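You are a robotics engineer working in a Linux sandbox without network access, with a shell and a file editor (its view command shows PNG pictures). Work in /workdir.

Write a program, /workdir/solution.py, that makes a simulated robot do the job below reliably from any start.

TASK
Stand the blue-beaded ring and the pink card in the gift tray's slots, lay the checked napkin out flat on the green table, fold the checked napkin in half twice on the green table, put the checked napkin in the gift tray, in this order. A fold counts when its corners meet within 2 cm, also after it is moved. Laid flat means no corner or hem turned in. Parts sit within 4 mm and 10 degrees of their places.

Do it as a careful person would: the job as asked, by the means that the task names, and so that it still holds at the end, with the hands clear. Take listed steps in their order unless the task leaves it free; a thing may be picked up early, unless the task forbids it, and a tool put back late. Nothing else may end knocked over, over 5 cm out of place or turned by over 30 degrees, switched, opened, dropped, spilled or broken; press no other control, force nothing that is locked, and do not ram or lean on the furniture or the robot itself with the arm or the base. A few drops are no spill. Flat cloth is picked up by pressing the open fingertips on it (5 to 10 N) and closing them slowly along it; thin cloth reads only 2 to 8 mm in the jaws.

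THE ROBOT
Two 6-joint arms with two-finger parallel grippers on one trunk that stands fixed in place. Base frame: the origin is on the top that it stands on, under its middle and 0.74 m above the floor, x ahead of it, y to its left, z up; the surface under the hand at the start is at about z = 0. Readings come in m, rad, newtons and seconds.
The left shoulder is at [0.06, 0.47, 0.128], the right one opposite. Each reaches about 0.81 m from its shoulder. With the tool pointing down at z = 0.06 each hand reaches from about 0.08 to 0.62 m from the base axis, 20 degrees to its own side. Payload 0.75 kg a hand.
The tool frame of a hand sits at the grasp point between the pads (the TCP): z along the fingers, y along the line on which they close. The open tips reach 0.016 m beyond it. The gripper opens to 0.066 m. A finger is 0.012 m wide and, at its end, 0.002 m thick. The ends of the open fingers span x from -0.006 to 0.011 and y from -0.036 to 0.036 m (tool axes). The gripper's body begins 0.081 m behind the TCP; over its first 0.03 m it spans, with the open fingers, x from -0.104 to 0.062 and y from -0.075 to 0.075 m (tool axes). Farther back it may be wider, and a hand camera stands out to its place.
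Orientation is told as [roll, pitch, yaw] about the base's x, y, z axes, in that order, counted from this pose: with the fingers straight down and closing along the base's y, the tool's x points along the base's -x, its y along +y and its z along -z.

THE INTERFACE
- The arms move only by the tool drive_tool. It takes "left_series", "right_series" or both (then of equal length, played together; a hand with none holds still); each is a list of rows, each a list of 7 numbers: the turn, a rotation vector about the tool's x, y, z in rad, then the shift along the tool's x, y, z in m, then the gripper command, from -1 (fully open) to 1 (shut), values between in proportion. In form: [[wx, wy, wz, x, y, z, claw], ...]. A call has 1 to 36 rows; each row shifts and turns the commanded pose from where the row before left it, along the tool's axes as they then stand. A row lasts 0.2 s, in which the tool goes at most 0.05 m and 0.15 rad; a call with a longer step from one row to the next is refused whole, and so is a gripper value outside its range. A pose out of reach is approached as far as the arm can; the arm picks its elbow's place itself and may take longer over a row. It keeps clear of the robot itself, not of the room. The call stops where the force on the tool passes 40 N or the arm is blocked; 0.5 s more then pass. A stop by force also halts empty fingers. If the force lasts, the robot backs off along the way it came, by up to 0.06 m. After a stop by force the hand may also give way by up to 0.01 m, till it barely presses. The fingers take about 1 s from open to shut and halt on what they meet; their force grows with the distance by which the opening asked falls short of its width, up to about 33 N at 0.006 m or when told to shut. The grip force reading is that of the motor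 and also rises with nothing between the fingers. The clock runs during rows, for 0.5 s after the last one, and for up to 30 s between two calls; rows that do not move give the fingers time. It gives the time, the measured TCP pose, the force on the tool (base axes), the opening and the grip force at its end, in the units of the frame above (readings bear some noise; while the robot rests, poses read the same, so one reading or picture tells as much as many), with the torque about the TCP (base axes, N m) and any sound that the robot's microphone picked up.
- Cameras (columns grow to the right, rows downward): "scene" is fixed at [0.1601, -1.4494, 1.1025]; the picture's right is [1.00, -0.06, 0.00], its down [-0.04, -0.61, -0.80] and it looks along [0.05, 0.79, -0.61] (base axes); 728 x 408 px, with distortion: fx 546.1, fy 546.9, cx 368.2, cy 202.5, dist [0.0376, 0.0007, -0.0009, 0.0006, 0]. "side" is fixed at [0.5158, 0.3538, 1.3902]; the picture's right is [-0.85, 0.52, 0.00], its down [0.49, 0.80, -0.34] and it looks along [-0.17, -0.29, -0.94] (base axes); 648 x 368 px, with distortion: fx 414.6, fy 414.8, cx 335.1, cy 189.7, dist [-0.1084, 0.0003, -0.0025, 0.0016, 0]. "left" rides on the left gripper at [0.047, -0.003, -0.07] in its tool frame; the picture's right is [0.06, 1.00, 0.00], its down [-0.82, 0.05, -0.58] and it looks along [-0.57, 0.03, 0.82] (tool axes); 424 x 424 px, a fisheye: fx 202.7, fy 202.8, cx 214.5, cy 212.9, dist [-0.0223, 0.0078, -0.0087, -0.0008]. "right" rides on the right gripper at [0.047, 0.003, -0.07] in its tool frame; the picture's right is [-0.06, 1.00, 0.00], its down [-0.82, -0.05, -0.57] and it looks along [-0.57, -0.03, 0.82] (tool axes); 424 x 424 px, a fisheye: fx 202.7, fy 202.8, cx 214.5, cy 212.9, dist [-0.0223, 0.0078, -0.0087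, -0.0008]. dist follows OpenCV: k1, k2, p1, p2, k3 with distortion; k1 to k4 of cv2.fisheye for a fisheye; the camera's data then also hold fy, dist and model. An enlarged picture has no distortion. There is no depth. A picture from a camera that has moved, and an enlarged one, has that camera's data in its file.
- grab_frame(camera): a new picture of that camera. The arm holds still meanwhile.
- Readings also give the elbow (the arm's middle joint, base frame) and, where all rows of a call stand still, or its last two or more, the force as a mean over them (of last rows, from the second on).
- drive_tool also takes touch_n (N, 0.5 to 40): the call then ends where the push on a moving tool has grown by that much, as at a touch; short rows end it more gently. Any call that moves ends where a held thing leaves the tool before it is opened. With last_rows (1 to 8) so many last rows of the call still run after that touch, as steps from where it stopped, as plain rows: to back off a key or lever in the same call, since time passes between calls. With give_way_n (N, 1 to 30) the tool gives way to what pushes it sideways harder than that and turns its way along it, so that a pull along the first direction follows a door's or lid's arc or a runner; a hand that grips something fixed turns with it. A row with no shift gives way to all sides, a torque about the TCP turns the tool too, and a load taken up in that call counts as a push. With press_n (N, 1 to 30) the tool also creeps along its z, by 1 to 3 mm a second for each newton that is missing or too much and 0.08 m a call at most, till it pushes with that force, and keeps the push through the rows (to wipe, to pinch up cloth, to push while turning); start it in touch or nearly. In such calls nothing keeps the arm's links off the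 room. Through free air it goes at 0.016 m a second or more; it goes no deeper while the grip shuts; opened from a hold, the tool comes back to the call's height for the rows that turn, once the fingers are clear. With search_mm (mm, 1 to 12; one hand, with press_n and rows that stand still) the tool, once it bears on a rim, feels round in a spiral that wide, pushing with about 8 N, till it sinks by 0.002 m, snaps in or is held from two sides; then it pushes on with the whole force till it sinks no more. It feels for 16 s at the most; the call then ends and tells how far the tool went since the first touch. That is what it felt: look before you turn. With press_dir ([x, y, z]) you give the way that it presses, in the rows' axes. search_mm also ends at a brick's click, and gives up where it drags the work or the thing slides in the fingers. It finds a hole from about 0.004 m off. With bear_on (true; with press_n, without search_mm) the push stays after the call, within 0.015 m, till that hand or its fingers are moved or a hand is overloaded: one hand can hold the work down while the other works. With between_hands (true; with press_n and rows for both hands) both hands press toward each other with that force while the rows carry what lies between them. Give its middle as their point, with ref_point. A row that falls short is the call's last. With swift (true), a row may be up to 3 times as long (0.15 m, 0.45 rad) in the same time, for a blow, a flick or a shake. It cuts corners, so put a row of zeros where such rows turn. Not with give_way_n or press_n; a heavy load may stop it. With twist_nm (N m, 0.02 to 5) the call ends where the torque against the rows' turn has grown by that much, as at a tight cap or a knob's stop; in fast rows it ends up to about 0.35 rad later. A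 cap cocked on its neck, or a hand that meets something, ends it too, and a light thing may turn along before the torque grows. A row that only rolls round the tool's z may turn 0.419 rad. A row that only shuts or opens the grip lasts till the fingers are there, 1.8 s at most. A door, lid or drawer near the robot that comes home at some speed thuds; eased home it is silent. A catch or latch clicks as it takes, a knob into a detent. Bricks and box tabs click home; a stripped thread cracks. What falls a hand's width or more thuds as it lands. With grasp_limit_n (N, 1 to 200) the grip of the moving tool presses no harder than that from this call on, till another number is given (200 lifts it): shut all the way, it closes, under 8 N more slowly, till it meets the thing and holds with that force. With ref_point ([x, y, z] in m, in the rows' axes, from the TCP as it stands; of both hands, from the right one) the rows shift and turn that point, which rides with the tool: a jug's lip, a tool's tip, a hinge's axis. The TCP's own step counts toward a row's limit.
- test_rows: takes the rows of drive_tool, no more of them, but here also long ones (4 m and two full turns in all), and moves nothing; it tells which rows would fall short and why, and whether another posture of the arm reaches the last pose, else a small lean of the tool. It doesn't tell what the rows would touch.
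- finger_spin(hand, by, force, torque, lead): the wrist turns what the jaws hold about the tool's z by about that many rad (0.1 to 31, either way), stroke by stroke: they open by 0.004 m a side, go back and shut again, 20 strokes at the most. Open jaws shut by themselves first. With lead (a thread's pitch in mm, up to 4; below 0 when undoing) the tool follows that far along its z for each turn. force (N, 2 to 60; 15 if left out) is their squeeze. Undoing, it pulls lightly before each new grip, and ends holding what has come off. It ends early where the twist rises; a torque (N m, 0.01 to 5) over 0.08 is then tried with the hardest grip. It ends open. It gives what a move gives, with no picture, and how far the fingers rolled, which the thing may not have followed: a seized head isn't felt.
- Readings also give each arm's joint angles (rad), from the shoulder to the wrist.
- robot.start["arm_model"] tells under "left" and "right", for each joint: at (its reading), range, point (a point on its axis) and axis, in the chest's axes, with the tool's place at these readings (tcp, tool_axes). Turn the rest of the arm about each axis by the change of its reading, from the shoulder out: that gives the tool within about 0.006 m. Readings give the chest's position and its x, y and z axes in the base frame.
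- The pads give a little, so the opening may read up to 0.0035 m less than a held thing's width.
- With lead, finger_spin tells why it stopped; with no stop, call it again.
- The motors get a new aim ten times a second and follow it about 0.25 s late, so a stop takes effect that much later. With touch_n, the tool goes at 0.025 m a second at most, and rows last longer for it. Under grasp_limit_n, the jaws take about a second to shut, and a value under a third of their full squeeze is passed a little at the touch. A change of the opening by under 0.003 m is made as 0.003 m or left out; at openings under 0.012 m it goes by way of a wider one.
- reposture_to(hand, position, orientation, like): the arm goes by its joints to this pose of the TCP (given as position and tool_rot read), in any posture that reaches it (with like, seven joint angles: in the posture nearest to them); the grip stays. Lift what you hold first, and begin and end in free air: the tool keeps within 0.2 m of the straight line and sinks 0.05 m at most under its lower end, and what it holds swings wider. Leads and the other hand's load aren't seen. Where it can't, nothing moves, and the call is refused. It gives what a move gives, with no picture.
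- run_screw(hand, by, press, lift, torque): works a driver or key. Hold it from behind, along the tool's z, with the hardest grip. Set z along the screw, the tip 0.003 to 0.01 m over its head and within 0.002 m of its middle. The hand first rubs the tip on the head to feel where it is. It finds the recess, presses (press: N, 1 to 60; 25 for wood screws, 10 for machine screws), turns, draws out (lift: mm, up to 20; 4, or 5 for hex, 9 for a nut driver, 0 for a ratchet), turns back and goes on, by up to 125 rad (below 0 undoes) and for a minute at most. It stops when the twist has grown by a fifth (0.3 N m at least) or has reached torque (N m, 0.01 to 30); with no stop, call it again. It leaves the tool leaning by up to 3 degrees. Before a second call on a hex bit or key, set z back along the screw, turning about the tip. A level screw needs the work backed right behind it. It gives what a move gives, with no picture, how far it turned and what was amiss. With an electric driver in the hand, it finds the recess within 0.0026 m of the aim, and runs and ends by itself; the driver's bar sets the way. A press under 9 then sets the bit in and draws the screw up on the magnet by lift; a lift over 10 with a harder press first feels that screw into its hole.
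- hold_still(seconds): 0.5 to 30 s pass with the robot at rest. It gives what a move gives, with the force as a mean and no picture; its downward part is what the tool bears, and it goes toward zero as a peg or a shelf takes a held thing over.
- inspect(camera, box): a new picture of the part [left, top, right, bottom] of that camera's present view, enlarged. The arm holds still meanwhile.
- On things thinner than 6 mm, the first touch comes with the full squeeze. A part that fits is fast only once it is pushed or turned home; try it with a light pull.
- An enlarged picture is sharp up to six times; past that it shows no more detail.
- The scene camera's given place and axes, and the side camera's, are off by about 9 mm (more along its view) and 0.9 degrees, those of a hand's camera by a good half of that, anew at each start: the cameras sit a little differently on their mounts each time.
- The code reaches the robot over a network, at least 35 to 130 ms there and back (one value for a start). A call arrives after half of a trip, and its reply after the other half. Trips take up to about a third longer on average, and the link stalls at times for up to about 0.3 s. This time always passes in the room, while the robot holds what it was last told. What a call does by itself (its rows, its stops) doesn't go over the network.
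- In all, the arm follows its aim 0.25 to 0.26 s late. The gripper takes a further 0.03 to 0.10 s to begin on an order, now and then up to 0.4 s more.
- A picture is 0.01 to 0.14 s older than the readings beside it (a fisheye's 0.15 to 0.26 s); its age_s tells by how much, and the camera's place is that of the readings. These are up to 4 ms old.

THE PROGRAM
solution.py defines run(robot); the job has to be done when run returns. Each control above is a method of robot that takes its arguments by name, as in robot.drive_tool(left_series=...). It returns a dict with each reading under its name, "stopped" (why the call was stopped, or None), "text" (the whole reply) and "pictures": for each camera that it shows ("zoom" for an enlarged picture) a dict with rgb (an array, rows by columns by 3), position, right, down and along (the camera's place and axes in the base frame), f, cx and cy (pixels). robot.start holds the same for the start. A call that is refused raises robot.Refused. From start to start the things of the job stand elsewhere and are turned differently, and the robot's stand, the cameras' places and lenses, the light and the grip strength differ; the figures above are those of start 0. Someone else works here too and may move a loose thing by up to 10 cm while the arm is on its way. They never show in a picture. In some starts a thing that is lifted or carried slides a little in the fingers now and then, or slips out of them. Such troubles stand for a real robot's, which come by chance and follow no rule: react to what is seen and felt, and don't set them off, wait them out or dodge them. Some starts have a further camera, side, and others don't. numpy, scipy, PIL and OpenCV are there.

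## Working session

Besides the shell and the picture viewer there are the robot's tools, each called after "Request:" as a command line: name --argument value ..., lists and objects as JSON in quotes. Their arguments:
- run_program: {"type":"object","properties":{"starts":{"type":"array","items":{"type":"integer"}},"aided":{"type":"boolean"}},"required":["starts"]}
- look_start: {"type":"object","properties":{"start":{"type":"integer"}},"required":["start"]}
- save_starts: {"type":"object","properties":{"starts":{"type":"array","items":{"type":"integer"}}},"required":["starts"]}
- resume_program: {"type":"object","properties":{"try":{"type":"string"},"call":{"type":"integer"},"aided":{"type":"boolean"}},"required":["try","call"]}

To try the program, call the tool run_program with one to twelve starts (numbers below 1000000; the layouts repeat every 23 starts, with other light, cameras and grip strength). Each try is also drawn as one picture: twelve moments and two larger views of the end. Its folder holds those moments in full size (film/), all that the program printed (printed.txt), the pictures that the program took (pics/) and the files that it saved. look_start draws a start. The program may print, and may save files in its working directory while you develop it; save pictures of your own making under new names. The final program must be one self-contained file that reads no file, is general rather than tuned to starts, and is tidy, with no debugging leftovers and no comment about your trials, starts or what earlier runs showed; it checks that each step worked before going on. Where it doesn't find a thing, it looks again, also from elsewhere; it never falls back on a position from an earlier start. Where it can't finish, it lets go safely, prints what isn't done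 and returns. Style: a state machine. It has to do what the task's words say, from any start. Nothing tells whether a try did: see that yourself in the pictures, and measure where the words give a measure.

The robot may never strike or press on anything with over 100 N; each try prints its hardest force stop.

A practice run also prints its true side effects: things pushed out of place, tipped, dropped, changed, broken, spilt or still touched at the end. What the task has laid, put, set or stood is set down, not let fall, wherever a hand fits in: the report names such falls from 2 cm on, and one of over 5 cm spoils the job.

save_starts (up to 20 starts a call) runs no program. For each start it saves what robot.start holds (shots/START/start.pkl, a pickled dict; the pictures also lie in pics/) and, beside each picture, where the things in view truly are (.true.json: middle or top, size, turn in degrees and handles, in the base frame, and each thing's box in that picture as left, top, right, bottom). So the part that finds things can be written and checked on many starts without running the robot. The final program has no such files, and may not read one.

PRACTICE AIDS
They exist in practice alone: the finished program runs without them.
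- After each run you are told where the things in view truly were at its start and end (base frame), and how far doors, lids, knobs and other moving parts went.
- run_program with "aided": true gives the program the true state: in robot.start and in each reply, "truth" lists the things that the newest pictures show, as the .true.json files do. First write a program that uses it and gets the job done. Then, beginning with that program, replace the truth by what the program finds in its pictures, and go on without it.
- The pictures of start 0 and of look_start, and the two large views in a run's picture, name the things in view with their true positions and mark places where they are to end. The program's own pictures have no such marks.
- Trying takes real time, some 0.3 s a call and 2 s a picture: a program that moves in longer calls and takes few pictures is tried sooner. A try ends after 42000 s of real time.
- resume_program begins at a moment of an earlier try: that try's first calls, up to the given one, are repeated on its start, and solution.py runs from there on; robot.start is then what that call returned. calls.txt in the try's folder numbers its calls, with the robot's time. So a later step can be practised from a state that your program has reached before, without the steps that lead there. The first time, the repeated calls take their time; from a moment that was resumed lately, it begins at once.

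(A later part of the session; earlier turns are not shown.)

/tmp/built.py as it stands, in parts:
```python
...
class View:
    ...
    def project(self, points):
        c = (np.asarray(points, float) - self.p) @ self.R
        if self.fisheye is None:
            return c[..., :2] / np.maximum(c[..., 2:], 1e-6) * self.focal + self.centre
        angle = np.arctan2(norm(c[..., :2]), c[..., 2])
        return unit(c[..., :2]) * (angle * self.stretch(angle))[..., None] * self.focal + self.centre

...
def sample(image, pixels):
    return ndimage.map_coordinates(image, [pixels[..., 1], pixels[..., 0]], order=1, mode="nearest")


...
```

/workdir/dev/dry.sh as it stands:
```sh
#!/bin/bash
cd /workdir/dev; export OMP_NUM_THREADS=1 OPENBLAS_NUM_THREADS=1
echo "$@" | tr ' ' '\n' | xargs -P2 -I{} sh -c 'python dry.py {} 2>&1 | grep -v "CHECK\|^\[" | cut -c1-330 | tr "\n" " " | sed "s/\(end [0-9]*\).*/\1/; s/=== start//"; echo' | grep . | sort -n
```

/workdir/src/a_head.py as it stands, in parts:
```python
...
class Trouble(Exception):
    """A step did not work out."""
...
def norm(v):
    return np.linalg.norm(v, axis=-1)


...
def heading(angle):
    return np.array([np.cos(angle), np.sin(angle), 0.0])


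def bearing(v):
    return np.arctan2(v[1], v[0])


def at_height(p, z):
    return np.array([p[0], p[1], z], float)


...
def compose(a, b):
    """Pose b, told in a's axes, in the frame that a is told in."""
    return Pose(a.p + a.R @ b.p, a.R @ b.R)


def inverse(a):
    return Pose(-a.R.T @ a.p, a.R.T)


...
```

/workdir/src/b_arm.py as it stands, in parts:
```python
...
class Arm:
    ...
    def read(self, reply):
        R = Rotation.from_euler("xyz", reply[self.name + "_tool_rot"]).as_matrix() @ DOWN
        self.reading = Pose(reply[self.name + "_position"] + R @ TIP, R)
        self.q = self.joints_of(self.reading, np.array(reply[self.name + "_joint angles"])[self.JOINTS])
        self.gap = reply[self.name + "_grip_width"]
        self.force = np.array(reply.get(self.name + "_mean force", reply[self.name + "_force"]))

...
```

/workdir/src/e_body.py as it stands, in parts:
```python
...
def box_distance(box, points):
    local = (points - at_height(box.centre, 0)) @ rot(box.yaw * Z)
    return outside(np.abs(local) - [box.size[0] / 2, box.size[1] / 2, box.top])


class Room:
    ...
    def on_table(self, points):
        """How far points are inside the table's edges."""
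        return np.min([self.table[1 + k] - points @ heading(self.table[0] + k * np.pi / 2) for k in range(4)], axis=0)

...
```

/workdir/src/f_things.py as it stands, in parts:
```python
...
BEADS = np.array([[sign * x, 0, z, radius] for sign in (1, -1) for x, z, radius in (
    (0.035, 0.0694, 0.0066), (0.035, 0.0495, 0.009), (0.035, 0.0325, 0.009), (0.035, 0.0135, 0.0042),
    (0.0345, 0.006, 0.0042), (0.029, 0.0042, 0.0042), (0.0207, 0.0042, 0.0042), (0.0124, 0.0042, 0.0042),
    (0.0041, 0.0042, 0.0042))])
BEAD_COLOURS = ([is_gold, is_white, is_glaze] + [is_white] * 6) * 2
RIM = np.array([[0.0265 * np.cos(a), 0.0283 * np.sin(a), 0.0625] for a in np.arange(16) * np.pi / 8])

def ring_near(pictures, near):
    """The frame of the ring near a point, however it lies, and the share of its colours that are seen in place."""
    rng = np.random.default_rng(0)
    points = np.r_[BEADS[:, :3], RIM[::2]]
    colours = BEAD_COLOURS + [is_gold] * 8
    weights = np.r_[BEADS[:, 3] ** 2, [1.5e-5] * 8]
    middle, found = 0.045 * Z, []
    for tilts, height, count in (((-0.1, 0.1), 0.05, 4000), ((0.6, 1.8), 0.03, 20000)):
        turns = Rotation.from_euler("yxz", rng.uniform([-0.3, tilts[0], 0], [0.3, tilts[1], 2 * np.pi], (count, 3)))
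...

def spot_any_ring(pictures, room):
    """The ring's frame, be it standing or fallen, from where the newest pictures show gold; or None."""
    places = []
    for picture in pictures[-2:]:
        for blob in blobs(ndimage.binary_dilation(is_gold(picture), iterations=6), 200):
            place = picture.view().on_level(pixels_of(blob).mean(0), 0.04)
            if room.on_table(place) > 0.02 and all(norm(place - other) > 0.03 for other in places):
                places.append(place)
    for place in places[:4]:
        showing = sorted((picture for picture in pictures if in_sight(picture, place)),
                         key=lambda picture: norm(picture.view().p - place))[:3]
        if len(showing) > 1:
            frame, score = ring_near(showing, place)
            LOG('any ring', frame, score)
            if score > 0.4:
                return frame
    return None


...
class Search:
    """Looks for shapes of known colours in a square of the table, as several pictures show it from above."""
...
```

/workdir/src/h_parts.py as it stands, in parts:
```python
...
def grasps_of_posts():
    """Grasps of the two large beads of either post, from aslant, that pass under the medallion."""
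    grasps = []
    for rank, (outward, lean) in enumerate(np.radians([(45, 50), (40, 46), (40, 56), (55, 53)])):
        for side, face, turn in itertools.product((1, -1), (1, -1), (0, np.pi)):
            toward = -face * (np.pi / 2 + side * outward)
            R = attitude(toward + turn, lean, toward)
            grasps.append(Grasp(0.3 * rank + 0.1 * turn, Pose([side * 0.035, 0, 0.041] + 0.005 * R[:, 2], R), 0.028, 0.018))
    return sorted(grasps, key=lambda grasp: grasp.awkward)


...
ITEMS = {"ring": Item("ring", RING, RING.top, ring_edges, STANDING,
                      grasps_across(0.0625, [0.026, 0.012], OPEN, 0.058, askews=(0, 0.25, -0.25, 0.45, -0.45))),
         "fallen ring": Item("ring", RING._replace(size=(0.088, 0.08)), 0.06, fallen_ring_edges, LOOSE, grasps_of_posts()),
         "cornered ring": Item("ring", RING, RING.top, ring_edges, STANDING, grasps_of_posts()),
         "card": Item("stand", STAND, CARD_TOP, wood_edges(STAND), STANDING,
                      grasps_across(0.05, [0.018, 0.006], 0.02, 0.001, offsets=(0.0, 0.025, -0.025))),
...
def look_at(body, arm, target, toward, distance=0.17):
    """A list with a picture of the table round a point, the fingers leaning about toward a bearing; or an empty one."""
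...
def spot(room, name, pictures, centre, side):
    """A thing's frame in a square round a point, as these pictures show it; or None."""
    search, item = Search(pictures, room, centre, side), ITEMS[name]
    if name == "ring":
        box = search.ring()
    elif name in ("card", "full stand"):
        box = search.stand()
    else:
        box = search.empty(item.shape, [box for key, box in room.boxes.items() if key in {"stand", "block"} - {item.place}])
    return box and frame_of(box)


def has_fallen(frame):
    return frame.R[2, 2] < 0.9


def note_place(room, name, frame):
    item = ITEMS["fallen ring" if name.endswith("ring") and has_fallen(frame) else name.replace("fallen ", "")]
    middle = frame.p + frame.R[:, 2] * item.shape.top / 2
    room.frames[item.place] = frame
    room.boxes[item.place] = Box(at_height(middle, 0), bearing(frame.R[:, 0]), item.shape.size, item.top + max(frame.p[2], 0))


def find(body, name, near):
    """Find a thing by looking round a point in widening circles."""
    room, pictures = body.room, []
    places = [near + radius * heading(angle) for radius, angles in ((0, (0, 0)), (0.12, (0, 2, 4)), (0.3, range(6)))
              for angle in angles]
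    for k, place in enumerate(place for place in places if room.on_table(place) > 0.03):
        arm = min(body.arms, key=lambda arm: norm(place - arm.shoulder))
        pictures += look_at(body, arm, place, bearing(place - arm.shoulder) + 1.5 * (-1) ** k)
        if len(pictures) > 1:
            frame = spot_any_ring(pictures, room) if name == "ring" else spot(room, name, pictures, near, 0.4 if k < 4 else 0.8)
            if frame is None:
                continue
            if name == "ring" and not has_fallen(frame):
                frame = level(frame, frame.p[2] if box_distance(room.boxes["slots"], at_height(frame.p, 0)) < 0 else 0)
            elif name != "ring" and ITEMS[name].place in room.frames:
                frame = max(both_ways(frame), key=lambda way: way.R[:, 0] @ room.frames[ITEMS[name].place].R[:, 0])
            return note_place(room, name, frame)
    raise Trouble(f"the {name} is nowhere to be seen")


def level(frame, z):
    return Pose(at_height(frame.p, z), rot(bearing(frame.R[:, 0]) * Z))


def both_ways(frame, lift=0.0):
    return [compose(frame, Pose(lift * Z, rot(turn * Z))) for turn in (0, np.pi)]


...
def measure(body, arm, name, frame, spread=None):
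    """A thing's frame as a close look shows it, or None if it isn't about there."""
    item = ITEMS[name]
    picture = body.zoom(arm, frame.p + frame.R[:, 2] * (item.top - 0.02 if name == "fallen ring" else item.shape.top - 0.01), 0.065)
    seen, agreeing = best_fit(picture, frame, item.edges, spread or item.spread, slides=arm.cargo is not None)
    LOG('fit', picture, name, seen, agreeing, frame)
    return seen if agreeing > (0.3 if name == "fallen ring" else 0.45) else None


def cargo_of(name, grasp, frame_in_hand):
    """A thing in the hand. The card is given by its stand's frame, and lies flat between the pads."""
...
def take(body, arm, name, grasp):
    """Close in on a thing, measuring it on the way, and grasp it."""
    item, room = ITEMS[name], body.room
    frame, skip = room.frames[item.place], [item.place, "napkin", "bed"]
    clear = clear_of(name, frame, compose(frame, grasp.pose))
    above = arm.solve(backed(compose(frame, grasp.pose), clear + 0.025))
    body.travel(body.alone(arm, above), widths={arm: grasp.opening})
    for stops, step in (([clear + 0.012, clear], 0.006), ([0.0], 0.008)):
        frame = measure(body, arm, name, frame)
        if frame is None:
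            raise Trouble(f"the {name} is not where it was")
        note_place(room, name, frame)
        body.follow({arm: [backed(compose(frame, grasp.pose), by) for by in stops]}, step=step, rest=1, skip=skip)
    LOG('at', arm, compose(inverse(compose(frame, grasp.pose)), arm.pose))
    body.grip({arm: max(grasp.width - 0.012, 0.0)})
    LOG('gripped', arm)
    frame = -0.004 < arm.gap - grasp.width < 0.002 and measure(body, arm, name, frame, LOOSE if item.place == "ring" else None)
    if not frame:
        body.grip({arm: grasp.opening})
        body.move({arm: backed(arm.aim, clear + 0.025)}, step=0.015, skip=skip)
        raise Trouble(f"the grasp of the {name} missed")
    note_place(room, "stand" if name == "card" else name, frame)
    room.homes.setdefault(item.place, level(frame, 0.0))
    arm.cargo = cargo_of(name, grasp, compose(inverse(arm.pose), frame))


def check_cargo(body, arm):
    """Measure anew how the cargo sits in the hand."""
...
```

```bash
cd /workdir && python - <<'EOF'
def sub(path,old,new,count=1):
    s=open(path).read(); assert old in s,(path,old); open(path,'w').write(s.replace(old,new,count))
sub('src/f_things.py','''    (0.035, 0.0694, 0.0066), (0.035, 0.0495, 0.009), (0.035, 0.0325, 0.009), (0.035, 0.0135, 0.0042),
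    (0.0345, 0.006, 0.0042), (0.029, 0.0042, 0.0042), (0.0207, 0.0042, 0.0042), (0.0124, 0.0042, 0.0042),
    (0.0041, 0.0042, 0.0042))])''','''    (0.035, 0.0694, 0.0066), (0.035, 0.0507, 0.0092), (0.035, 0.0342, 0.0083), (0.035, 0.0154, 0.0041),
    (0.0345, 0.008, 0.0041), (0.028, 0.004, 0.0041), (0.02, 0.004, 0.0041), (0.012, 0.004, 0.0041),
    (0.004, 0.004, 0.0041))])''')
sub('src/h_parts.py','side * 0.035, 0, 0.041]','side * 0.035, 0, 0.042]')
sub('src/h_parts.py','agreeing > (0.3 if name == "fallen ring" else 0.45)','agreeing > 0.42')
sub('src/h_parts.py','max(grasp.width - 0.012, 0.0)','max(grasp.width - 0.016, 0.0)')
sub('src/h_parts.py','-0.004 < arm.gap - grasp.width < 0.002','-0.009 < arm.gap - grasp.width < 0.002')
sub('src/h_parts.py','''    arm.cargo = cargo_of(name, grasp, compose(inverse(arm.pose), frame))


def check''','''    arm.cargo = cargo_of(name, grasp._replace(width=arm.gap), compose(inverse(arm.pose), frame))


def check''')
s=open('src/h_parts.py').read()
a=s.index('def find(body'); b=s.index('def level(')
s=s[:a]+'''def nearest_arm(body, point):
    return min(body.arms, key=lambda arm: norm(point - arm.shoulder))


def confirm(body, name, frame):
    """A thing's frame as a look from close by shows it, or None if it isn't about there."""
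    arm = nearest_arm(body, frame.p)
    if not look_at(body, arm, frame.p, bearing(frame.p - arm.shoulder), 0.14):
        return frame
    seen = measure(body, arm, name, frame, (0.01, 0.01, 0.008, 0.05, 0.08, 0.1) if name.endswith("ring") else None)
    if seen is None or has_fallen(seen) or box_distance(body.room.boxes["slots"], at_height(seen.p, 0)) < 0:
        return seen
    return level(seen, 0.0)


def find(body, name, near):
    """Find a thing by looking round a point in widening circles."""
    room, pictures = body.room, []
    places = [near + radius * heading(angle) for radius, angles in ((0, (0, 0)), (0.12, (0, 2, 4)), (0.3, range(6)))
              for angle in angles]
    for k, place in enumerate(place for place in places if room.on_table(place) > 0.03):
        arm = nearest_arm(body, place)
        pictures += look_at(body, arm, place, bearing(place - arm.shoulder) + 1.5 * (-1) ** k)
        for kind in [name] + ["fallen ring"] * (name == "ring") if len(pictures) > 1 else ():
            frame = spot(room, kind, pictures, near, 0.4 if k < 4 else 0.8)
            frame = frame and confirm(body, kind, frame)
            if frame and name != "ring" and ITEMS[name].place in room.frames:
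                frame = max(both_ways(frame), key=lambda way: way.R[:, 0] @ room.frames[ITEMS[name].place].R[:, 0])
            if frame:
                return note_place(room, name, frame)
    raise Trouble(f"the {name} is nowhere to be seen")


'''+s[b:]
open('src/h_parts.py','w').write(s)
sub('src/h_parts.py','''    search, item = Search(pictures, room, centre, side), ITEMS[name]
''','''    if name == "fallen ring":
        return spot_fallen_ring(pictures, room)
    search, item = Search(pictures, room, centre, side), ITEMS[name]
''')
sub('src/f_things.py','def spot_any_ring(pictures, room):\n    """The ring\'s frame, be it standing or fallen, from','def spot_fallen_ring(pictures, room):\n    """The fallen ring\'s frame, from')
s=open('src/f_things.py').read()
a=s.index('def ring_near('); b=s.index('def spot_fallen_ring')
s=s[:a]+'''def fallen_ring_near(pictures, near):
    """The frame of the ring that lies near a point, and the share of its colours that are seen in place."""
    rng = np.random.default_rng(0)
    points = np.r_[BEADS[:, :3], RIM[::2]] - 0.045 * Z
    colours = BEAD_COLOURS + [is_gold] * 8
    weights = np.r_[BEADS[:, 3] ** 2, [1.5e-5] * 8]
    turns = Rotation.from_euler("yxz", rng.uniform([-0.3, 0.6, 0], [0.3, 1.8, 2 * np.pi], (20000, 3)))
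    places = at_height(near, 0.03) + rng.uniform(-1, 1, (20000, 3)) * [0.04, 0.04, 0.015]
    for spread in (0.008, 0.006, 0.004, 0.003, 0.002, 0.001):
        there = places[:, None] + points @ turns.as_matrix().transpose(0, 2, 1)
        score = 0
        for picture in pictures:
            view = picture.view()
            pixels = view.project(there)
            blur = 0.7 * view.focal[0] * max(spread, 0.002) / norm(near - view.p)
            for test in (is_gold, is_white, is_glaze):
                these = [colour is test for colour in colours]
                image = cv2.GaussianBlur(test(picture).astype(np.float32), (0, 0), blur)
                score = score + sample(image, pixels[:, these]) @ weights[these] / weights.sum() / len(pictures)
        order = np.argsort(-score)
        R = turns[order[0]].as_matrix()
        best = Pose(places[order[0]] - 0.045 * R[:, 2], R), score[order[0]]
        kept = np.repeat(order[:50], 60)
        places = places[kept] + rng.normal(0, 0.6 * spread, (3000, 3))
        turns = Rotation.from_rotvec(rng.normal(0, 18 * spread, (3000, 3))) * turns[kept]
    return best


'''+s[b:]
s=s.replace('frame, score = ring_near(','frame, score = fallen_ring_near(').replace('if score > 0.4:\n                return frame','if score > 0.35:\n                return frame')
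open('src/f_things.py','w').write(s)
EOF
grep -n "spot_any\|ring_near" src/*.py; dev/dry.sh 3
```

```text
src/f_things.py:77:def fallen_ring_near(pictures, near):
src/f_things.py:117:            frame, score = fallen_ring_near(showing, place)
 3 ri l0 ring: the grasp of the ring missed    at take:258<bring:311<<genexpr>:95<ring:95 ri l0 ring: the grasp of the ring missed    at take:258<bring:311<<genexpr>:95<ring:95 ri l0 ring: the grasp of the ring missed    at take:258<bring:311<<genexpr>:95<ring:95 Not done: stand the ring in its slot; stand the card in its slot; lay the napkin out flat; fold the napkin twice; put the napkin in the tray. {} t 59 cpu 2 
```

Request:
run_program --starts '[16,18,6,13]' --aided true

```text
start 16: the program ran to its end; ended at 281 s after 149 calls; force stops 0; side effects: none; picture: runs/031_start16/film.png
truly, at the start (base frame, m): blue-beaded ring middle [0.129, 0.232, 0.038], turned -4.0 degrees; pink card middle [0.18, 0.417, 0.038], turned -123.0 degrees; checked napkin middle [0.391, 0.37, 0.023], its own corners [[0.298, 0.409, 0.031], [0.341, 0.32, 0.001], [0.354, 0.296, 0.045], [0.473, 0.469, 0.001]], 24% lying open; green table top [0.33, 0.005, 0.0], turned -90.0 degrees; gift tray top [0.305, -0.33, 0.005], turned -90.0 degrees; gift tray middle [0.33, -0.33, 0.016], turned -90.0 degrees; ring block middle [0.21, 0.275, 0.015], turned -90.0 degrees; card stand middle [0.181, 0.416, 0.013], turned -123.0 degrees; fretwork pane middle [0.142, -0.7, 0.053], turned 0.0 degrees; fretwork pane middle [0.142, -0.75, 0.053], turned 0.0 degrees; pink votive middle [0.28, -0.85, 0.03], turned -90.0 degrees; pane block middle [0.142, -0.775, 0.013], turned -90.0 degrees; fretwork pane middle [0.142, -0.8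, 0.053], turned 0.0 degrees
truly, at the end (base frame, m): blue-beaded ring middle [0.453, -0.272, 0.051], turned -91.0 degrees; pink card middle [0.217, 0.532, 0.038], turned -104.0 degrees; checked napkin middle [0.391, 0.371, 0.022], its own corners [[0.298, 0.409, 0.031], [0.34, 0.32, 0.001], [0.354, 0.299, 0.043], [0.473, 0.469, 0.001]], 24% lying open; green table top [0.33, 0.005, 0.0], turned -90.0 degrees; gift tray top [0.305, -0.331, 0.005], turned -90.0 degrees; gift tray middle [0.33, -0.331, 0.016], turned -90.0 degrees; card stand middle [0.217, 0.532, 0.013], turned -103.0 degrees; ring block middle [0.21, 0.275, 0.015], turned -90.0 degrees; fretwork pane middle [0.142, -0.7, 0.053], turned 0.0 degrees; fretwork pane middle [0.142, -0.75, 0.053], turned 0.0 degrees

start 18: the program ran to its end; ended at 2113 s after 1066 calls; force stops 0; side effects: none; picture: runs/031_start18/film.png
truly, at the start (base frame, m): blue-beaded ring middle [0.115, 0.335, 0.038], turned -174.0 degrees; pink card middle [0.235, 0.383, 0.038], turned -79.0 degrees; checked napkin middle [0.355, 0.204, 0.019], its own corners [[0.243, 0.252, 0.004], [0.309, 0.145, 0.001], [0.301, 0.096, 0.001], [0.473, 0.299, 0.005]], 29% lying open; green table top [0.33, -0.045, 0.0], turned -90.0 degrees; gift tray top [0.305, -0.38, 0.005], turned -90.0 degrees; card stand middle [0.236, 0.384, 0.013], turned -79.0 degrees; ring block middle [0.21, 0.225, 0.015], turned -90.0 degrees; gift tray middle [0.33, -0.38, 0.016], turned -90.0 degrees
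truly, at the end (base frame, m): blue-beaded ring middle [0.452, -0.319, 0.051], turned -90.0 degrees; pink card middle [0.452, -0.441, 0.043], turned 90.0 degrees; checked napkin middle [0.315, -0.001, 0.005], its own corners [[0.381, -0.182, 0.006], [0.385, -0.149, 0.015], [0.355, 0.184, 0.001], [0.39, 0.157, 0.016]], 46% lying open; green table top [0.33, -0.045, 0.0], turned -90.0 degrees; gift tray top [0.305, -0.38, 0.005], turned -90.0 degrees; gift tray middle [0.33, -0.38, 0.016], turned -90.0 degrees; card stand middle [0.237, 0.384, 0.013], turned -79.0 degrees; ring block middle [0.211, 0.228, 0.015], turned -90.0 degrees; fretwork pane middle [0.142, -0.75, 0.053], turned 0.0 degrees

start 6: the program ran to its end; ended at 2096 s after 1067 calls; force stops 0; side effects: none; picture: runs/031_start6/film.png
truly, at the start (base frame, m): blue-beaded ring middle [0.127, 0.292, 0.038], turned 159.0 degrees; pink card middle [0.236, 0.428, 0.038], turned -68.0 degrees; checked napkin middle [0.408, 0.293, 0.024], its own corners [[0.302, 0.297, 0.009], [0.389, 0.221, 0.001], [0.391, 0.221, 0.019], [0.433, 0.418, 0.003]], 19% lying open; green table top [0.33, 0.005, 0.0], turned -90.0 degrees; gift tray top [0.305, -0.33, 0.005], turned -90.0 degrees; card stand middle [0.237, 0.429, 0.013], turned -68.0 degrees; ring block middle [0.21, 0.275, 0.015], turned -90.0 degrees; gift tray middle [0.33, -0.33, 0.016], turned -90.0 degrees
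truly, at the end (base frame, m): blue-beaded ring middle [0.451, -0.269, 0.051], turned -90.0 degrees; pink card middle [0.451, -0.389, 0.043], turned 90.0 degrees; checked napkin middle [0.366, -0.006, 0.002], its own corners [[0.25, -0.166, 0.003], [0.519, -0.179, 0.001], [0.531, 0.153, 0.01], [0.242, 0.153, 0.001]], 88% lying open; green table top [0.33, 0.005, 0.0], turned -90.0 degrees; gift tray top [0.304, -0.329, 0.005], turned -90.0 degrees; card stand middle [0.241, 0.416, 0.013], turned -68.0 degrees; gift tray middle [0.329, -0.329, 0.016], turned -90.0 degrees; ring block middle [0.21, 0.275, 0.015], turned -90.0 degrees; fretwork pane middle [0.142, -0.7, 0.053], turned 0.0 degrees; fretwork pane middle [0.142, -0.75, 0.053], turned 0.0 degrees

start 13: the program ran to its end; ended at 586 s after 369 calls; force stops 0; side effects: none; picture: runs/031_start13/film.png
truly, at the start (base frame, m): blue-beaded ring middle [0.105, 0.123, 0.038], turned 71.0 degrees; pink card middle [0.221, 0.31, 0.038], turned -123.0 degrees; checked napkin middle [0.398, 0.346, 0.023], its own corners [[0.303, 0.371, 0.016], [0.363, 0.281, 0.001], [0.351, 0.29, 0.002], [0.479, 0.46, 0.001]], 21% lying open; green table top [0.33, 0.005, 0.0], turned -90.0 degrees; gift tray top [0.305, -0.33, 0.005], turned -90.0 degrees; card stand middle [0.222, 0.31, 0.013], turned -123.0 degrees; ring block middle [0.087, 0.204, 0.015], turned -108.0 degrees; gift tray middle [0.33, -0.33, 0.016], turned -90.0 degrees
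truly, at the end (base frame, m): blue-beaded ring middle [0.258, -0.008, 0.038], turned -179.0 degrees; pink card middle [0.221, 0.31, 0.038], turned -123.0 degrees; checked napkin middle [0.398, 0.346, 0.023], its own corners [[0.303, 0.371, 0.016], [0.363, 0.281, 0.001], [0.351, 0.29, 0.002], [0.479, 0.46, 0.001]], 21% lying open; green table top [0.33, 0.005, 0.0], turned -90.0 degrees; gift tray top [0.298, -0.333, 0.005], turned -89.0 degrees; gift tray middle [0.323, -0.333, 0.016], turned -89.0 degrees; card stand middle [0.222, 0.31, 0.013], turned -123.0 degrees; ring block middle [0.087, 0.204, 0.015], turned -108.0 degrees
```

```bash
cd /workdir; for s in 13 16; do echo "=== $s"; cut -c1-170 runs/031_start$s/out.txt | head -62; done
```

```text
=== 13
0 t0 == survey
  calibrated [-0.0009  0.7463  0.6318  0.0857  0.6224] [ 0.3335 -0.3307  0.003 ] 0.23550825935751618
26 t33 == ring
 28 fit l ring [-0.4  3.5  1.2] [-0.   0.   0.9] q0.78 | ring [105 123  38] y71 t0
 30 fit l ring [-0.5 -0.9 -0.4] [-0.   0.   0.2] q0.78 | ring [105 123  38] y71 t0
 31 at [-0.4 -0.1  0.4] [ 0.1  0.1 -0.3]
 32 gripped 0.0513 lean 0
 33 fit l ring [ 1.1 -1.3  0.7] [-0.7 -0.5  0.2] q0.60 | ring [105 122  38] y71 t1
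 35 fit l ring [-1.4 -1.1 -0. ] [0.6 0.3 1.1] q0.56 | ring [259 -16  49] y92 t4
 37 down [260.1 -11.2   1.7] [ 0.  -0.2 91.1]
39 t71 == ring
 41 fit r ring [-4.9 -8.5  0.1] [  0.   -0.  -10.2] q0.06 | ring [269 -16  18] y92 t67
ring: the ring is not where it was
   at take:248<slot_in:433<ring:93
41 t75 == ring
 45 any ring [236.6 -15.7   6.2] [44.9 51.  80.2] 0.56 | ring [269 -16  18] y92 t67
 48 fit r fallen ring [-1.   2.  -1.2] [ 5.9 -0.9  3.3] q0.93 | fallen ring [269 -16  18] y92 t67
 50 fit r fallen ring [ 1.2 -0.5 -1.1] [-0.4 -0.3  0.2] q0.69 | fallen ring [269 -16  18] y92 t67
 52 fit r fallen ring [ 0.1 -0.2 -0.4] [ 0.1  0.1 -0.1] q0.64 | fallen ring [269 -16  18] y92 t67
 53 at [-0.4  0.8 -0.8] [-0.  0. -0.]
 54 gripped 0.016 lean 42
 55 fit r fallen ring [1.2 0.3 1.6] [0.3 1.1 0.1] q0.80 | fallen ring [269 -13  19] y93 t67
 57 fit r fallen ring [ 2.1 -1.9 -1.6] [-0.2 -0.6  1.2] q0.68 | fallen ring [262 -10  45] y-180 t0
 59 down [257.9  -7.1   1.6] [  -0.6    0.3 -178.9]
61 t107 == ring
 63 fit r ring [-4.4  3.   2.9] [-0.  -0.  -1.1] q0.97 | ring [261  -9  38] y180 t0
 65 fit r ring [ 0.5  0.4 -1. ] [-0.  -0.  -0.1] q0.92 | ring [261  -9  38] y180 t0
 66 at [ 0.2 -0.5 -1.3] [ 0.3 -0.1  0.1]
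 67 gripped 0.0513 lean 4
 68 fit r ring [-1.2  1.3  1.3] [ 0.8  0.7 -0. ] q0.76 | ring [261  -9  38] y180 t0
 70 fit r ring [-0.3 -0.5  0.2] [-0.5  0.2 -0. ] q0.79 | ring [ 453 -239   79] y90 t2
 71 fit r slot [ 1.5 -1.3  1. ] [ 0.  -0.   0.1] q0.55 | ring [ 453 -239   79] y90 t2
 75 hover [16.7  0.6 34.4] [0. 7. 0.] [5. 3. 1.] | ring [ 453 -252   74] y90 t8
 77 slid [39.4 -0.2 20.6] [0.  6.9 0. ] [10.  6. -1.] | ring [ 453 -275   60] y90 t8
 81 home [39.3 -0.3 15.8] [ 0.1 -0.2 -0.2] [-4. -3.  5.] | ring [ 453 -270   51] y90 t1
 84 fit r ring [-1.4  1.2  6.4] [-0.1  0.   0.1] q0.96 | ring [ 454 -270   51] y90 t0
84 t139 == ring
 86 fit r ring [ 0.8 -0.  -4.1] [-0.  -0.  -0.1] q1.00 | ring [ 454 -270   51] y90 t0
 88 fit r ring [-0.7  0.5  0.1] [ 0.  -0.  -0.1] q0.94 | ring [ 454 -270   51] y90 t0
 89 at [ 0.6 -0.2 -0.5] [-0.1 -0.1  0.2]
 90 gripped 0.0513 lean 4
 91 fit r ring [-1.4 -0.5 -1.2] [-1.1  1.6  0.4] q0.83 | ring [ 454 -270   51] y90 t1
 93 fit r ring [-0.4 -3.2  1.6] [-2.7  0.  -1.1] q0.91 | ring [ 451 -239   83] y89 t3
 94 fit r slot [ 1.5 -1.9  0.6] [ 0. -0. -0.] q0.48 | ring [ 451 -239   83] y89 t3
 98 hover [17.   0.4 33.8] [ 0.1  6.9 -0.2] [ 6.  2. -1.] | ring [ 452 -254   75] y89 t5
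 100 slid [38.1  0.5 21.6] [0.1 7.  0.1] [ 8.  6. -0.] | ring [ 452 -275   63] y90 t6
 104 home [39.  -0.3 16.1] [ 0.3 -0.2  0.2] [-2. -3.  2.] | ring [ 451 -271   52] y90 t1
 107 fit r ring [-0.1 -1.2  4.7] [-1.  -0.  -0.2] q1.00 | ring [ 451 -271   51] y90 t0
107 t164 == ring
 109 fit r ring [ 0.6  0.2 -2.5] [ 0.  -0.  -0.1] q1.00 | ring [ 451 -271   51] y90 t0
 111 fit r ring [ 0.5 -0.1 -0.1] [0. 0. 0.] q0.96 | ring [ 451 -271   51] y90 t0
 112 at [ 0.1 -0.8 -0.7] [ 0.2 -0.1  0.3]
 113 gripped 0.0513 lean 5
 114 fit r ring [-2.7  1.3 -0.7] [-0.5  1.4  0.3] q0.84 | ring [ 452 -271   51] y90 t1
 116 fit r ring [ 0.7 -0.9 -0.1] [-0.3  0.3 -0.1] q0.88 | ring [ 452 -240   81] y89 t2
 117 fit r slot [ 3.1 -4.2  0.9] [ 0.  -0.   0.4] q0.53 | ring [ 452 -240   81] y89 t2
 121 hover [16.7  0.9 34.6] [ 0.2  6.8 -0.1] [ 1.  1. -0.] | ring [ 450 -255   76] y90 t5
 123 slid [39.2 -0.1 22.6] [ 0.2  7.1 -0. ] [9. 7. 0.] | ring [ 449 -278   64] y90 t6
 127 home [40.4 -0.1 16.6] [ 0.4 -0.  -0.3] [-3. -2.  1.] | ring [ 450 -274   53] y90 t1
ring: the ring did not go home in its slot
   at slot_in:440<ring:93
 132 down [257.7  -8.8  -0.3] [ -0.1   0.2 -90.1]
=== 16
0 t0 == survey
  calibrated [-0.0155  0.7386  0.632   0.0883  0.6214] [ 0.3222 -0.3353 -0.0117] 0.21647703355831457
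26 t36 == ring
 28 fit l ring [0.5 0.3 0.9] [-0.   0.   0.5] q0.92 | ring [129 232  38] y-4 t0
 30 fit l ring [-0.5  0.4 -0.2] [-0.   0.  -0.1] q0.95 | ring [129 232  38] y-4 t0
 31 at [0.6 0.4 1. ] [-0.2 -0.2 -0.4]
 32 gripped 0.0512 lean 5
 33 fit l ring [-0.2 -0.5 -0.2] [ 0.1  0.1 -0.2] q0.89 | ring [129 233  38] y-4 t1
 35 fit l ring [-1.8  3.1 -1.3] [ 1.8  1.6 -0.4] q0.87 | ring [266  -5  47] y-44 t1
 38 down [259.6 -12.1  -0.3] [ -0.   -0.1 134.7]
40 t73 == ring
 42 fit r ring [ 0.4 -0.1 -0.2] [-0.   0.   0.4] q1.00 | ring [264  -9  38] y-44 t0
 44 fit r ring [ 0.1 -0.1 -0.2] [-0.  0. -0.] q0.97 | ring [264  -9  38] y-44 t0
 45 at [-1.  -0.9 -1.4] [-0.  -0.2  0.2]
 46 gripped 0.0518 lean 4
 47 fit r ring [ 0.2  1.6 -0.5] [ 2.3 -0.3  0.1] q0.81 | ring [265  -8  38] y-44 t1
 49 fit r ring [ 0.9 -2.  -0.4] [-1.6 -0.7  0.1] q0.87 | ring [ 454 -243   85] y-90 t2
 50 fit r slot [-1.2 -0.2  0.3] [ 0.  -0.  -0.1] q0.57 | ring [ 454 -243   86] y-90 t2
 54 hover [15.5  0.4 33.6] [0.2 6.9 0.1] [5. 3. 0.] | ring [ 452 -252   78] y-90 t6
 56 slid [39.6  0.5 21.5] [ 0.2  7.2 -0.1] [ 7.  6. -0.] | ring [ 452 -276   66] y-90 t7
 60 home [40.6  1.  14.9] [ 0.1 -0.1 -0.3] [-1. -1.  2.] | ring [ 453 -271   55] y-90 t0
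 63 fit r ring [2.9 0.2 0.7] [-0.3 -0.8 -0.3] q1.00 | ring [ 453 -272   51] y-91 t0
63 t106 == card
 65 fit l full stand [ 0.8 10.3  0.7] [ 0. -0. -3.] q0.74 | full stand [181 416  13] y-123 t0
card: no way through [[0.18, 0.41, 0.01]]
   at plan:125<follow:133<nudge_stand:350<card:114
67 t116 == card
 74 fit l card [-0.  -1.6  2.7] [0.  0.  1.6] q0.57 | card [180 417  38] y-123 t2
 76 fit l full stand [-0.2  2.3  0.7] [ 0.  -0.   0.3] q0.69 | full stand [181 416  13] y-123 t0
card: no way through [[0.2, 0.44, 0.01]]
   at plan:125<follow:133<nudge_stand:350<card:114
78 t136 == card
 85 fit l card [ 0.5 -1.1  3.3] [0.  0.  1.7] q0.60 | card [180 417  38] y-123 t2
 87 fit l full stand [0.6 1.8 1. ] [ 0.  -0.   0.2] q0.69 | full stand [181 416  13] y-123 t0
card: no way through [[0.2, 0.44, 0.01]]
   at plan:125<follow:133<nudge_stand:350<card:114
89 t154 == card
 96 fit l card [ 2.1 -2.2  2.6] [0.  0.  1.6] q0.60 | card [180 417  38] y-123 t2
 98 fit l full stand [-0.4  2.1  0.8] [ 0.  -0.   0.4] q0.71 | full stand [181 416  13] y-123 t0
 107 fit l full stand [-0.1  1.   2.5] [-0.  -0.   2.6] q0.59 | full stand [205 463  13] y-117 t0
107 t185 == card
 109 fit l full stand [0.1 1.5 0.5] [ 0. -0. -0.] q0.71 | full stand [205 463  13] y-117 t0
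 117 fit l full stand [ 1.  -2.3  3.4] [ 0.  -0.  -0.8] q0.59 | full stand [213 496  13] y-110 t0
117 t208 == card
 119 fit l full stand [-0.1  1.9  0.6] [ 0.  -0.   0.2] q0.69 | full stand [213 496  13] y-110 t0
 127 fit l full stand [-0.3 -0.3  3.1] [0.  0.  1.3] q0.62 | full stand [217 532  13] y-103 t0
127 t230 == card
card: the card is out of reach
   at plan_nudge:336<nudge_stand:344<card:114
127 t230 == card
 134 fit l card [-2.2 -2.9  2.7] [0.  0.  1.1] q0.62 | card [217 532  38] y-104 t0
card: the card is out of reach
   at plan_nudge:336<nudge_stand:344<card:114
134 t243 == card
 141 fit l card [-1.2 -2.   2.8] [0.  0.  1.1] q0.62 | card [217 532  38] y-104 t0
card: the card is out of reach
   at plan_nudge:336<nudge_stand:344<card:114
141 t258 == card
 148 fit l card [-1.3 -2.4  3.2] [0.  0.  1.2] q0.62 | card [217 532  38] y-104 t0
card: the card is out of reach
   at plan_nudge:336<nudge_stand:344<card:114
Not done: stand the card in its slot; lay the napkin out flat; fold the napkin twice; put the napkin in the tray; put the stand back.
```

```bash
cd /workdir && sed -n '63,400p' runs/031_start13/out.txt | grep -v "^   at\| at \[\|gripped" | cut -c1-130 | head -40; echo ==== 6; grep -v "^   at\| at \[\|gripped\|== inspect\|== flatten" runs/031_start6/out.txt | sed 's/  */ /g' | cut -c1-140 | head -120
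```

```text
134 t201 == ring
  tray [ 0.3291 -0.3339 -0.0046] 0.5703125
 145 fit r ring [-0.6  0.7  3.7] [ 0.6  0.  -1.9] q0.93 | ring [253  -7  38] y88 t0
 147 fit r ring [-0.7 -0.3  2.6] [0.  0.  0.3] q1.00 | ring [253  -7  38] y88 t0
 149 fit r ring [-0.2 -0.3  0.2] [ 0.   0.  -0.4] q0.99 | ring [253  -7  38] y88 t0
 152 fit r ring [ 0.6  0.4 -0.5] [ 0.5 -0.5  0.1] q0.87 | ring [253  -7  38] y88 t1
 154 fit r ring [ 3.1 -0.  -1.5] [ 1.2 -3.   0.3] q0.71 | ring [ 449 -303   80] y-91 t0
 155 fit r slot [-0.6 -0.8  0. ] [-0.  -0.   0.1] q0.46 | ring [ 449 -303   80] y-91 t0
 159 hover [16.   0.  32.1] [ 0.   6.8 -0.1] [ 9.  4. -2.] | ring [ 450 -254   74] y-91 t10
 161 slid [42.1  0.4 19.8] [-0.   6.8  0.1] [ 9.  3. -1.] | ring [ 450 -280   62] y-91 t10
 165 home [42.7 -0.2 18.2] [ 0.3 -0.1 -0.3] [-2. -5. 11.] | ring [ 450 -273   56] y-91 t11
ring: the ring did not go home in its slot
 169 down [257.9  -7.3   5.1] [0.6 0.2 0.6]
171 t264 == ring
  tray [ 0.3286 -0.3312 -0.0039] 0.578125
 182 fit r ring [-1.5 -1.   3.8] [0.2 0.3 0.4] q0.94 | ring [248  -6  38] y0 t0
 184 fit r ring [-0.1 -0.7  3.1] [ 0.   0.  -0.1] q0.80 | ring [248  -6  38] y0 t0
 186 fit r ring [-0.4 -0.2 -0.9] [0. 0. 0.] q0.91 | ring [248  -6  38] y0 t0
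 189 fit r ring [ 0.3 -1.2  0.6] [-1.4 -0.   0.1] q0.79 | ring [248  -5  38] y0 t1
 191 fit r ring [ 1.6 -3.9  0.8] [-2.8 -1.3 -0.1] q0.80 | ring [ 448 -302   81] y-90 t2
 192 fit r slot [ 0.4 -0.6 -0. ] [ 0.  -0.   0.6] q0.41 | ring [ 448 -302   81] y-90 t2
 195 hover [15.4  0.1 32.7] [-0.   6.8 -0.2] [ 7.  4. -1.] | ring [ 448 -252   76] y-89 t9
 197 slid [40.3  0.  19.4] [-0.2  7.1 -0.1] [ 9.  5. -1.] | ring [ 448 -277   63] y-89 t9
 201 home [39.8 -1.  13.1] [-0.3  0.  -0. ] [-2. -2.  6.] | ring [ 448 -271   52] y-89 t4
 204 fit r ring [-1.1 -5.2  5.4] [-0.8  0.4  1.1] q0.90 | ring [ 445 -271   51] y-89 t0
204 t314 == ring
 206 fit r ring [-0.  -0.4 -2.5] [0.  0.  0.1] q0.84 | ring [ 445 -271   51] y-89 t0
 208 fit r ring [-0.1 -0.8 -1.1] [ 0.   0.  -0.1] q0.81 | ring [ 445 -271   51] y-89 t0
 211 fit r ring [1.2 0.8 0.2] [ 1.8 -0.8  0.1] q0.70 | ring [ 445 -271   51] y-89 t2
 213 fit r ring [ 1.2  1.  -0.2] [ 0.9 -0.5  0.1] q0.74 | ring [ 450 -301   80] y-91 t1
 214 fit r slot [-0.7 -0.   0. ] [ 0.  -0.   0.4] q0.06 | ring [ 450 -302   80] y-91 t1
ring: the ring's slot is not where it was
 217 down [258.9 -10.7   2.6] [ 0.  -0.1  0.2]
219 t336 == ring
  tray [ 0.3259 -0.333   0.0098] 0.53125
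 230 fit r ring [-1.3  0.8  3.8] [0.3 0.6 0.4] q0.83 | ring [258  -8  38] y0 t0
 232 fit r ring [ 0.4 -1.2  2.9] [ 0.   0.  -0.7] q0.89 | ring [258  -8  38] y0 t0
 234 fit r ring [ 0.  -0.1 -0.3] [0.  0.  0.3] q0.89 | ring [258  -8  38] y0 t0
 237 fit r ring [ 3.6  1.3 -1.6] [ 1.7 -2.7  0.5] q0.80 | ring [257  -8  38] y0 t0
 239 fit r ring [-1.8 -2.4  0.6] [-1.1  0.5 -0.5] q0.71 | ring [ 446 -300   79] y-90 t1
==== 6
0 t0 == survey
 calibrated [0.0008 0.7406 0.6321 0.0853 0.6218] [ 0.3303 -0.3301 0.0025] 0.18523848753032673
26 t34 == ring
 28 fit l ring [ 2.5 -1.3 1.2] [-0. -0. 4.8] q0.90 | ring [127 292 38] y159 t0
 30 fit l ring [-1. 0.1 -0.3] [-0. 0. -0.1] q0.90 | ring [127 292 38] y159 t0
 33 fit l ring [ 0. -2.1 -0.1] [-0.1 0.1 -0.3] q0.79 | ring [127 293 38] y159 t2
 35 fit l ring [ 0.8 2.3 -0.1] [ 2.1 -1.1 0. ] q0.71 | ring [255 -12 46] y45 t2
 37 down [253.8 -7.6 -0.7] [ 0.2 0.1 45.1]
39 t71 == ring
 41 fit r ring [-2.3 -1.4 -0.5] [0. 0. 0.1] q0.96 | ring [254 -11 38] y45 t0
 43 fit r ring [-0.3 -0.3 -0.1] [ 0. 0. -0.] q0.96 | ring [254 -11 38] y45 t0
 46 fit r ring [ 2.9 0.8 -1.7] [ 0.4 -2.2 0.5] q0.87 | ring [254 -11 38] y45 t1
 48 fit r ring [ 0.9 2. -0.2] [ 0.7 -0.4 0. ] q0.81 | ring [ 452 -299 85] y-91 t2
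 49 fit r slot [0.3 0.9 0.1] [-0. -0. 0.] q0.81 | ring [ 452 -299 85] y-91 t2
 52 hover [15.7 0.5 32.4] [ 0.2 6.9 -0. ] [4. 2. 2.] | ring [ 452 -251 78] y-91 t10
 54 slid [40.7 0.2 18.5] [-0.1 6.8 0.1] [ 9. 5. -1.] | ring [ 452 -276 64] y-90 t10
 59 home [41.7 -0.7 12.6] [-0.1 -0.5 -0.2] [ 0. -0. 3.] | ring [ 451 -271 53] y-91 t3
 62 fit r ring [ 0.7 -1.1 -0.2] [-0.1 -1. 0.1] q0.91 | ring [ 451 -270 51] y-90 t0
62 t106 == card
 64 fit l full stand [ 5.4 -0.6 1.1] [-0. 0. -2.6] q1.00 | full stand [237 429 13] y-68 t0
 66 fit l full stand [ 0.1 -0.2 -0.1] [-0. 0. 0.1] q1.00 | full stand [237 429 13] y-68 t0
 69 fit l full stand [-0.1 -1.2 0. ] [-0. -0. 0.4] q0.53 | full stand [238 429 13] y-68 t0
 71 fit l full stand [-0.1 0.1 -0.1] [ 0.1 -0.2 -0. ] q0.51 | full stand [257 -12 23] y180 t0
 74 down [257.8 -8.7 -0.1] [ 0.2 -0. -0. ]
76 t136 == card
 78 fit r card [-0.6 -1.7 -0.7] [ 0. -0. 0.] q0.98 | card [258 -13 38] y180 t4
 80 fit r card [-0.5 -0.3 -0. ] [ 0. -0. 0.] q0.96 | card [258 -13 38] y180 t4
 83 fit r card [-0.1 1.4 -0.7] [ 0. -0. -0.] q1.00 | card [258 -9 38] y180 t0
 85 fit r slot [-0.5 1. -0.5] [-0. 0. 0.1] q1.00 | card [ 450 -390 76] y89 t0
 89 hover [17. 0.9 31.1] [ 0.2 6.6 -0.2] [ 7. 2. -0.] | card [ 451 -409 67] y90 t6
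 91 slid [38.7 0.4 20.5] [ 0.1 6.8 -0.4] [-8. -6. 3.] | card [ 451 -387 57] y90 t7
 97 home [39.9 1.3 12. ] [-0.1 -0.4 0.3] [1. 1. 4.] | card [ 451 -390 44] y90 t1
 101 fit r card [1.1 2.7 0.1] [ 2.3 -0. 0.4] q0.95 | card [ 451 -389 43] y90 t0
101 t178 == stand_back
 103 fit l stand [1. 0.8 1.3] [-0. 0. 0.] q1.00 | stand [258 -11 13] y180 t0
 105 fit l stand [0.1 0.2 0.1] [-0. 0. -0.1] q1.00 | stand [258 -11 13] y180 t0
 108 fit l stand [ 0.2 -0.4 -0.1] [-0. 0. 0.2] q1.00 | stand [258 -11 13] y180 t0
 110 fit l stand [-0.1 -0.5 -0.2] [-0.6 0.9 0. ] q1.00 | stand [242 417 25] y-67 t0
 113 down [239.5 418.5 0.7] [ -0.3 0.2 112.7]
 116 fit l stand [-0.3 -0.2 2.3] [-0. 0. 0.1] q1.00 | stand [241 416 13] y-68 t0
116 t209 == clear_table
 123 fit l block [ 1.9 -1.1 2.7] [ 0. -0. 0.4] q0.75 | block [210 275 15] y-90 t0
 126 NAP area 0.0230 dev 22 sides [139 146 146 176] folds None | open 0.19 top 68
 126 trail ['left'] [415 229]
 133 pinch [[1.4, 0.3, 0.4]] [0.0043] [0.0024]
 143 NAP area 0.0283 dev 39 sides [112 159 198 292] folds None | open 0.25 top 64
 143 trail ['left'] [570 283]
 149 pinch [[0.7, -0.9, 0.1]] [0.0019] [0.0019]
 159 NAP area 0.0387 dev 33 sides [210 359 162 371] folds None | open 0.35 top 33
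 159 hem 0.74 [465 45] [515 190]
 166 pinch [[0.9, -0.7, 0.7], [0.9, -0.4, 0.4]] [0.0037, 0.0041] [0.0032, 0.0024]
 168 span 0.153 -> 0.156 [0.0032, 0.0024]
flatten: no way through [[0.53, 0.08, 0.01], [0.53, -0.08, 0.0]]
 179 NAP area 0.0506 dev 28 sides [234 146 278 294] folds None | open 0.44 top 39
 179 hem 1.69 [ 441 -133] [327 32]
 186 pinch [[-0.8, -0.2, -0.3], [-0.4, 0.4, -1.5]] [0.0053, 0.0111] [0.0019, 0.0043]
 188 span 0.200 -> 0.204 [0.0019, 0.0041]
 197 NAP area 0.0562 dev 20 sides [ 97 338 364 257] folds None | open 0.48 top 34
 197 hem 1.88 [498 71] [226 87]
 204 pinch [[-0.4, -1.1, -0.5], [0.5, -0.1, -1.1]] [0.0032, 0.0015] [0.0027, 0.0015]
 207 span 0.273 -> 0.285 [0.0029, 0.0015]
 218 NAP area 0.1004 dev 13 sides [355 348 268 299] folds None | open 0.85 top 21
 218 hem 2.31 [ 233 -115] [ 550 -128]
 225 pinch [[-0.2, -0.3, -0.1], [0.6, -1.3, -1.9]] [0.0049, 0.0024] [0.0019, 0.0024]
 228 span 0.317 -> 0.331 [0.0019, 0.0022]
 238 NAP area 0.1146 dev 13 sides [343 323 340 345] folds None | open 0.97 top 18
 238 hem 2.27 [548 139] [228 137]
 245 pinch [[-0.7, 0.6, -0.8], [1.1, -0.0, -0.0]] [0.002, 0.0024] [0.002, 0.0024]
 247 span 0.320 -> 0.324 [0.0019, 0.0024]
 256 NAP area 0.1009 dev 13 sides [341 261 340 333] folds None | open 0.85 top 18
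 256 hem 2.31 [ 516 -151] [530 168]
 263 pinch [[0.0, 0.1, -1.4], [-0.4, -0.9, -3.5]] [0.0019, 0.0017] [0.0019, 0.0015]
 266 span 0.320 -> 0.337 [0.0019, 0.0015]
flatten: no way through [[0.5, 0.17, -0.0], [0.5, -0.17, -0.0]]
 282 NAP area 0.0954 dev 10 sides [347 267 344 283] folds None | open 0.80 top 18
 282 hem 1.96 [ 490 -159] [490 157]
 289 pinch [[-0.6, -0.7, -1.1], [-0.5, 0.3, -1.7]] [0.0037, 0.0053] [0.002, 0.002]
 291 span 0.316 -> 0.319 [0.002, 0.002]
flatten: no way through [[0.5, 0.16, 0.0], [0.5, -0.16, -0.0]]
 304 NAP area 0.0789 dev 9 sides [247 336 221 337] folds None | open 0.66 top 18
 304 hem 2.39 [ 404 -167] [402 151]
 311 pinch [[-0.3, 0.5, -1.4], [0.1, -1.2, -1.7]] [0.002, 0.002] [0.002, 0.002]
 313 span 0.318 -> 0.323 [0.002, 0.002]
flatten: no way through [[0.5, 0.16, 0.0], [0.5, -0.16, -0.01]]
 326 NAP area 0.0673 dev 12 sides [215 328 189 344] folds None | open 0.56 top 29
 326 hem 2.36 [ 246 -140] [268 175]
 333 pinch [[-0.1, 0.1, -1.3], [-1.5, -0.7, -0.7]] [0.0044, 0.002] [0.002, 0.002]
 336 span 0.316 -> 0.327 [0.0019, 0.0019]
 346 NAP area 0.0924 dev 6 sides [290 343 246 345] folds None | open 0.78 top 19
 346 hem 2.18 [ 472 -183] [484 138]
 353 pinch [[-1.3, -1.1, -1.1], [0.2, 0.2, -1.6]] [0.0053, 0.0041] [0.0019, 0.0019]
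 356 span 0.321 -> 0.332 [0.0019, 0.0019]
flatten: no way through [[0.51, 0.17, 0.01], [0.51, -0.17, -0.01]]
while letting go: no way through [[0.51, -0.17, 0.01]]
 370 NAP area 0.0975 dev 8 sides [347 300 345 264] folds None | open 0.81 top 19
 370 hem 2.07 [ 515 -155] [474 160]
 378 pinch [[2.0, -0.3, -2.1], [-1.1, -1.2, -3.5]] [0.0075, 0.0041] [0.0019, 0.0019]
 380 span 0.318 -> 0.323 [0.002, 0.0019]
flatten: no way through [[0.51, 0.16, 0.0], [0.51, -0.16, 0.0]]
 392 NAP area 0.0656 dev 10 sides [196 331 189 350] folds None | open 0.56 top 25
 392 hem 2.27 [ 239 -147] [256 177]
 398 pinch [[-0.7, 0.3, -0.6], [0.5, 0.5, -1.0]] [0.0024, 0.0032] [0.0022, 0.0024]
 400 span 0.325 -> 0.330 [0.0024, 0.0024]
 409 NAP area 0.0941 dev 8 sides [301 345 243 346] folds None | open 0.78 top 21
 409 hem 2.38 [ 484 -172] [496 150]
 416 pinch [[-0.4, -0.1, -1.0], [-2.8, -1.1, -0.9]] [0.0037, 0.0036] [0.0019, 0.002]
 419 span 0.323 -> 0.336 [0.0019, 0.002]
flatten: no way through [[0.51, 0.17, -0.0], [0.51, -0.17, -0.0]]
 432 NAP area 0.0960 dev 11 sides [347 270 343 283] folds None | open 0.79 top 19
 432 hem 2.11 [ 262 -160] [255 163]
 439 pinch [[-0.4, 0.2, -1.8], [0.3, -2.0, -1.0]] [0.0019, 0.0043] [0.0019, 0.0017]
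 441 span 0.324 -> 0.329 [0.0019, 0.0017]
 451 NAP area 0.0964 dev 7 sides [347 258 343 301] folds None | open 0.81 top 16
 451 hem 2.39 [ 515 -148] [494 171]
 458 pinch [[-1.0, -0.3, -0.8], [-1.4, -0.4, -3.4]] [0.0046, 0.0036] [0.0019, 0.0024]
 461 span 0.319 -> 0.337 [0.0019, 0.0015]
flatten: no way through [[0.51, 0.17, 0.0], [0.51, -0.17, 0.0]]
 472 NAP area 0.0960 dev 6 sides [348 276 343 277] folds None | open 0.79 top 22
 472 hem 2.13 [ 260 -155] [256 171]
 479 pinch [[-1.1, 1.2, -1.8], [-0.3, -1.2, -1.0]] [0.0034, 0.0024] [0.002, 0.0022]
```

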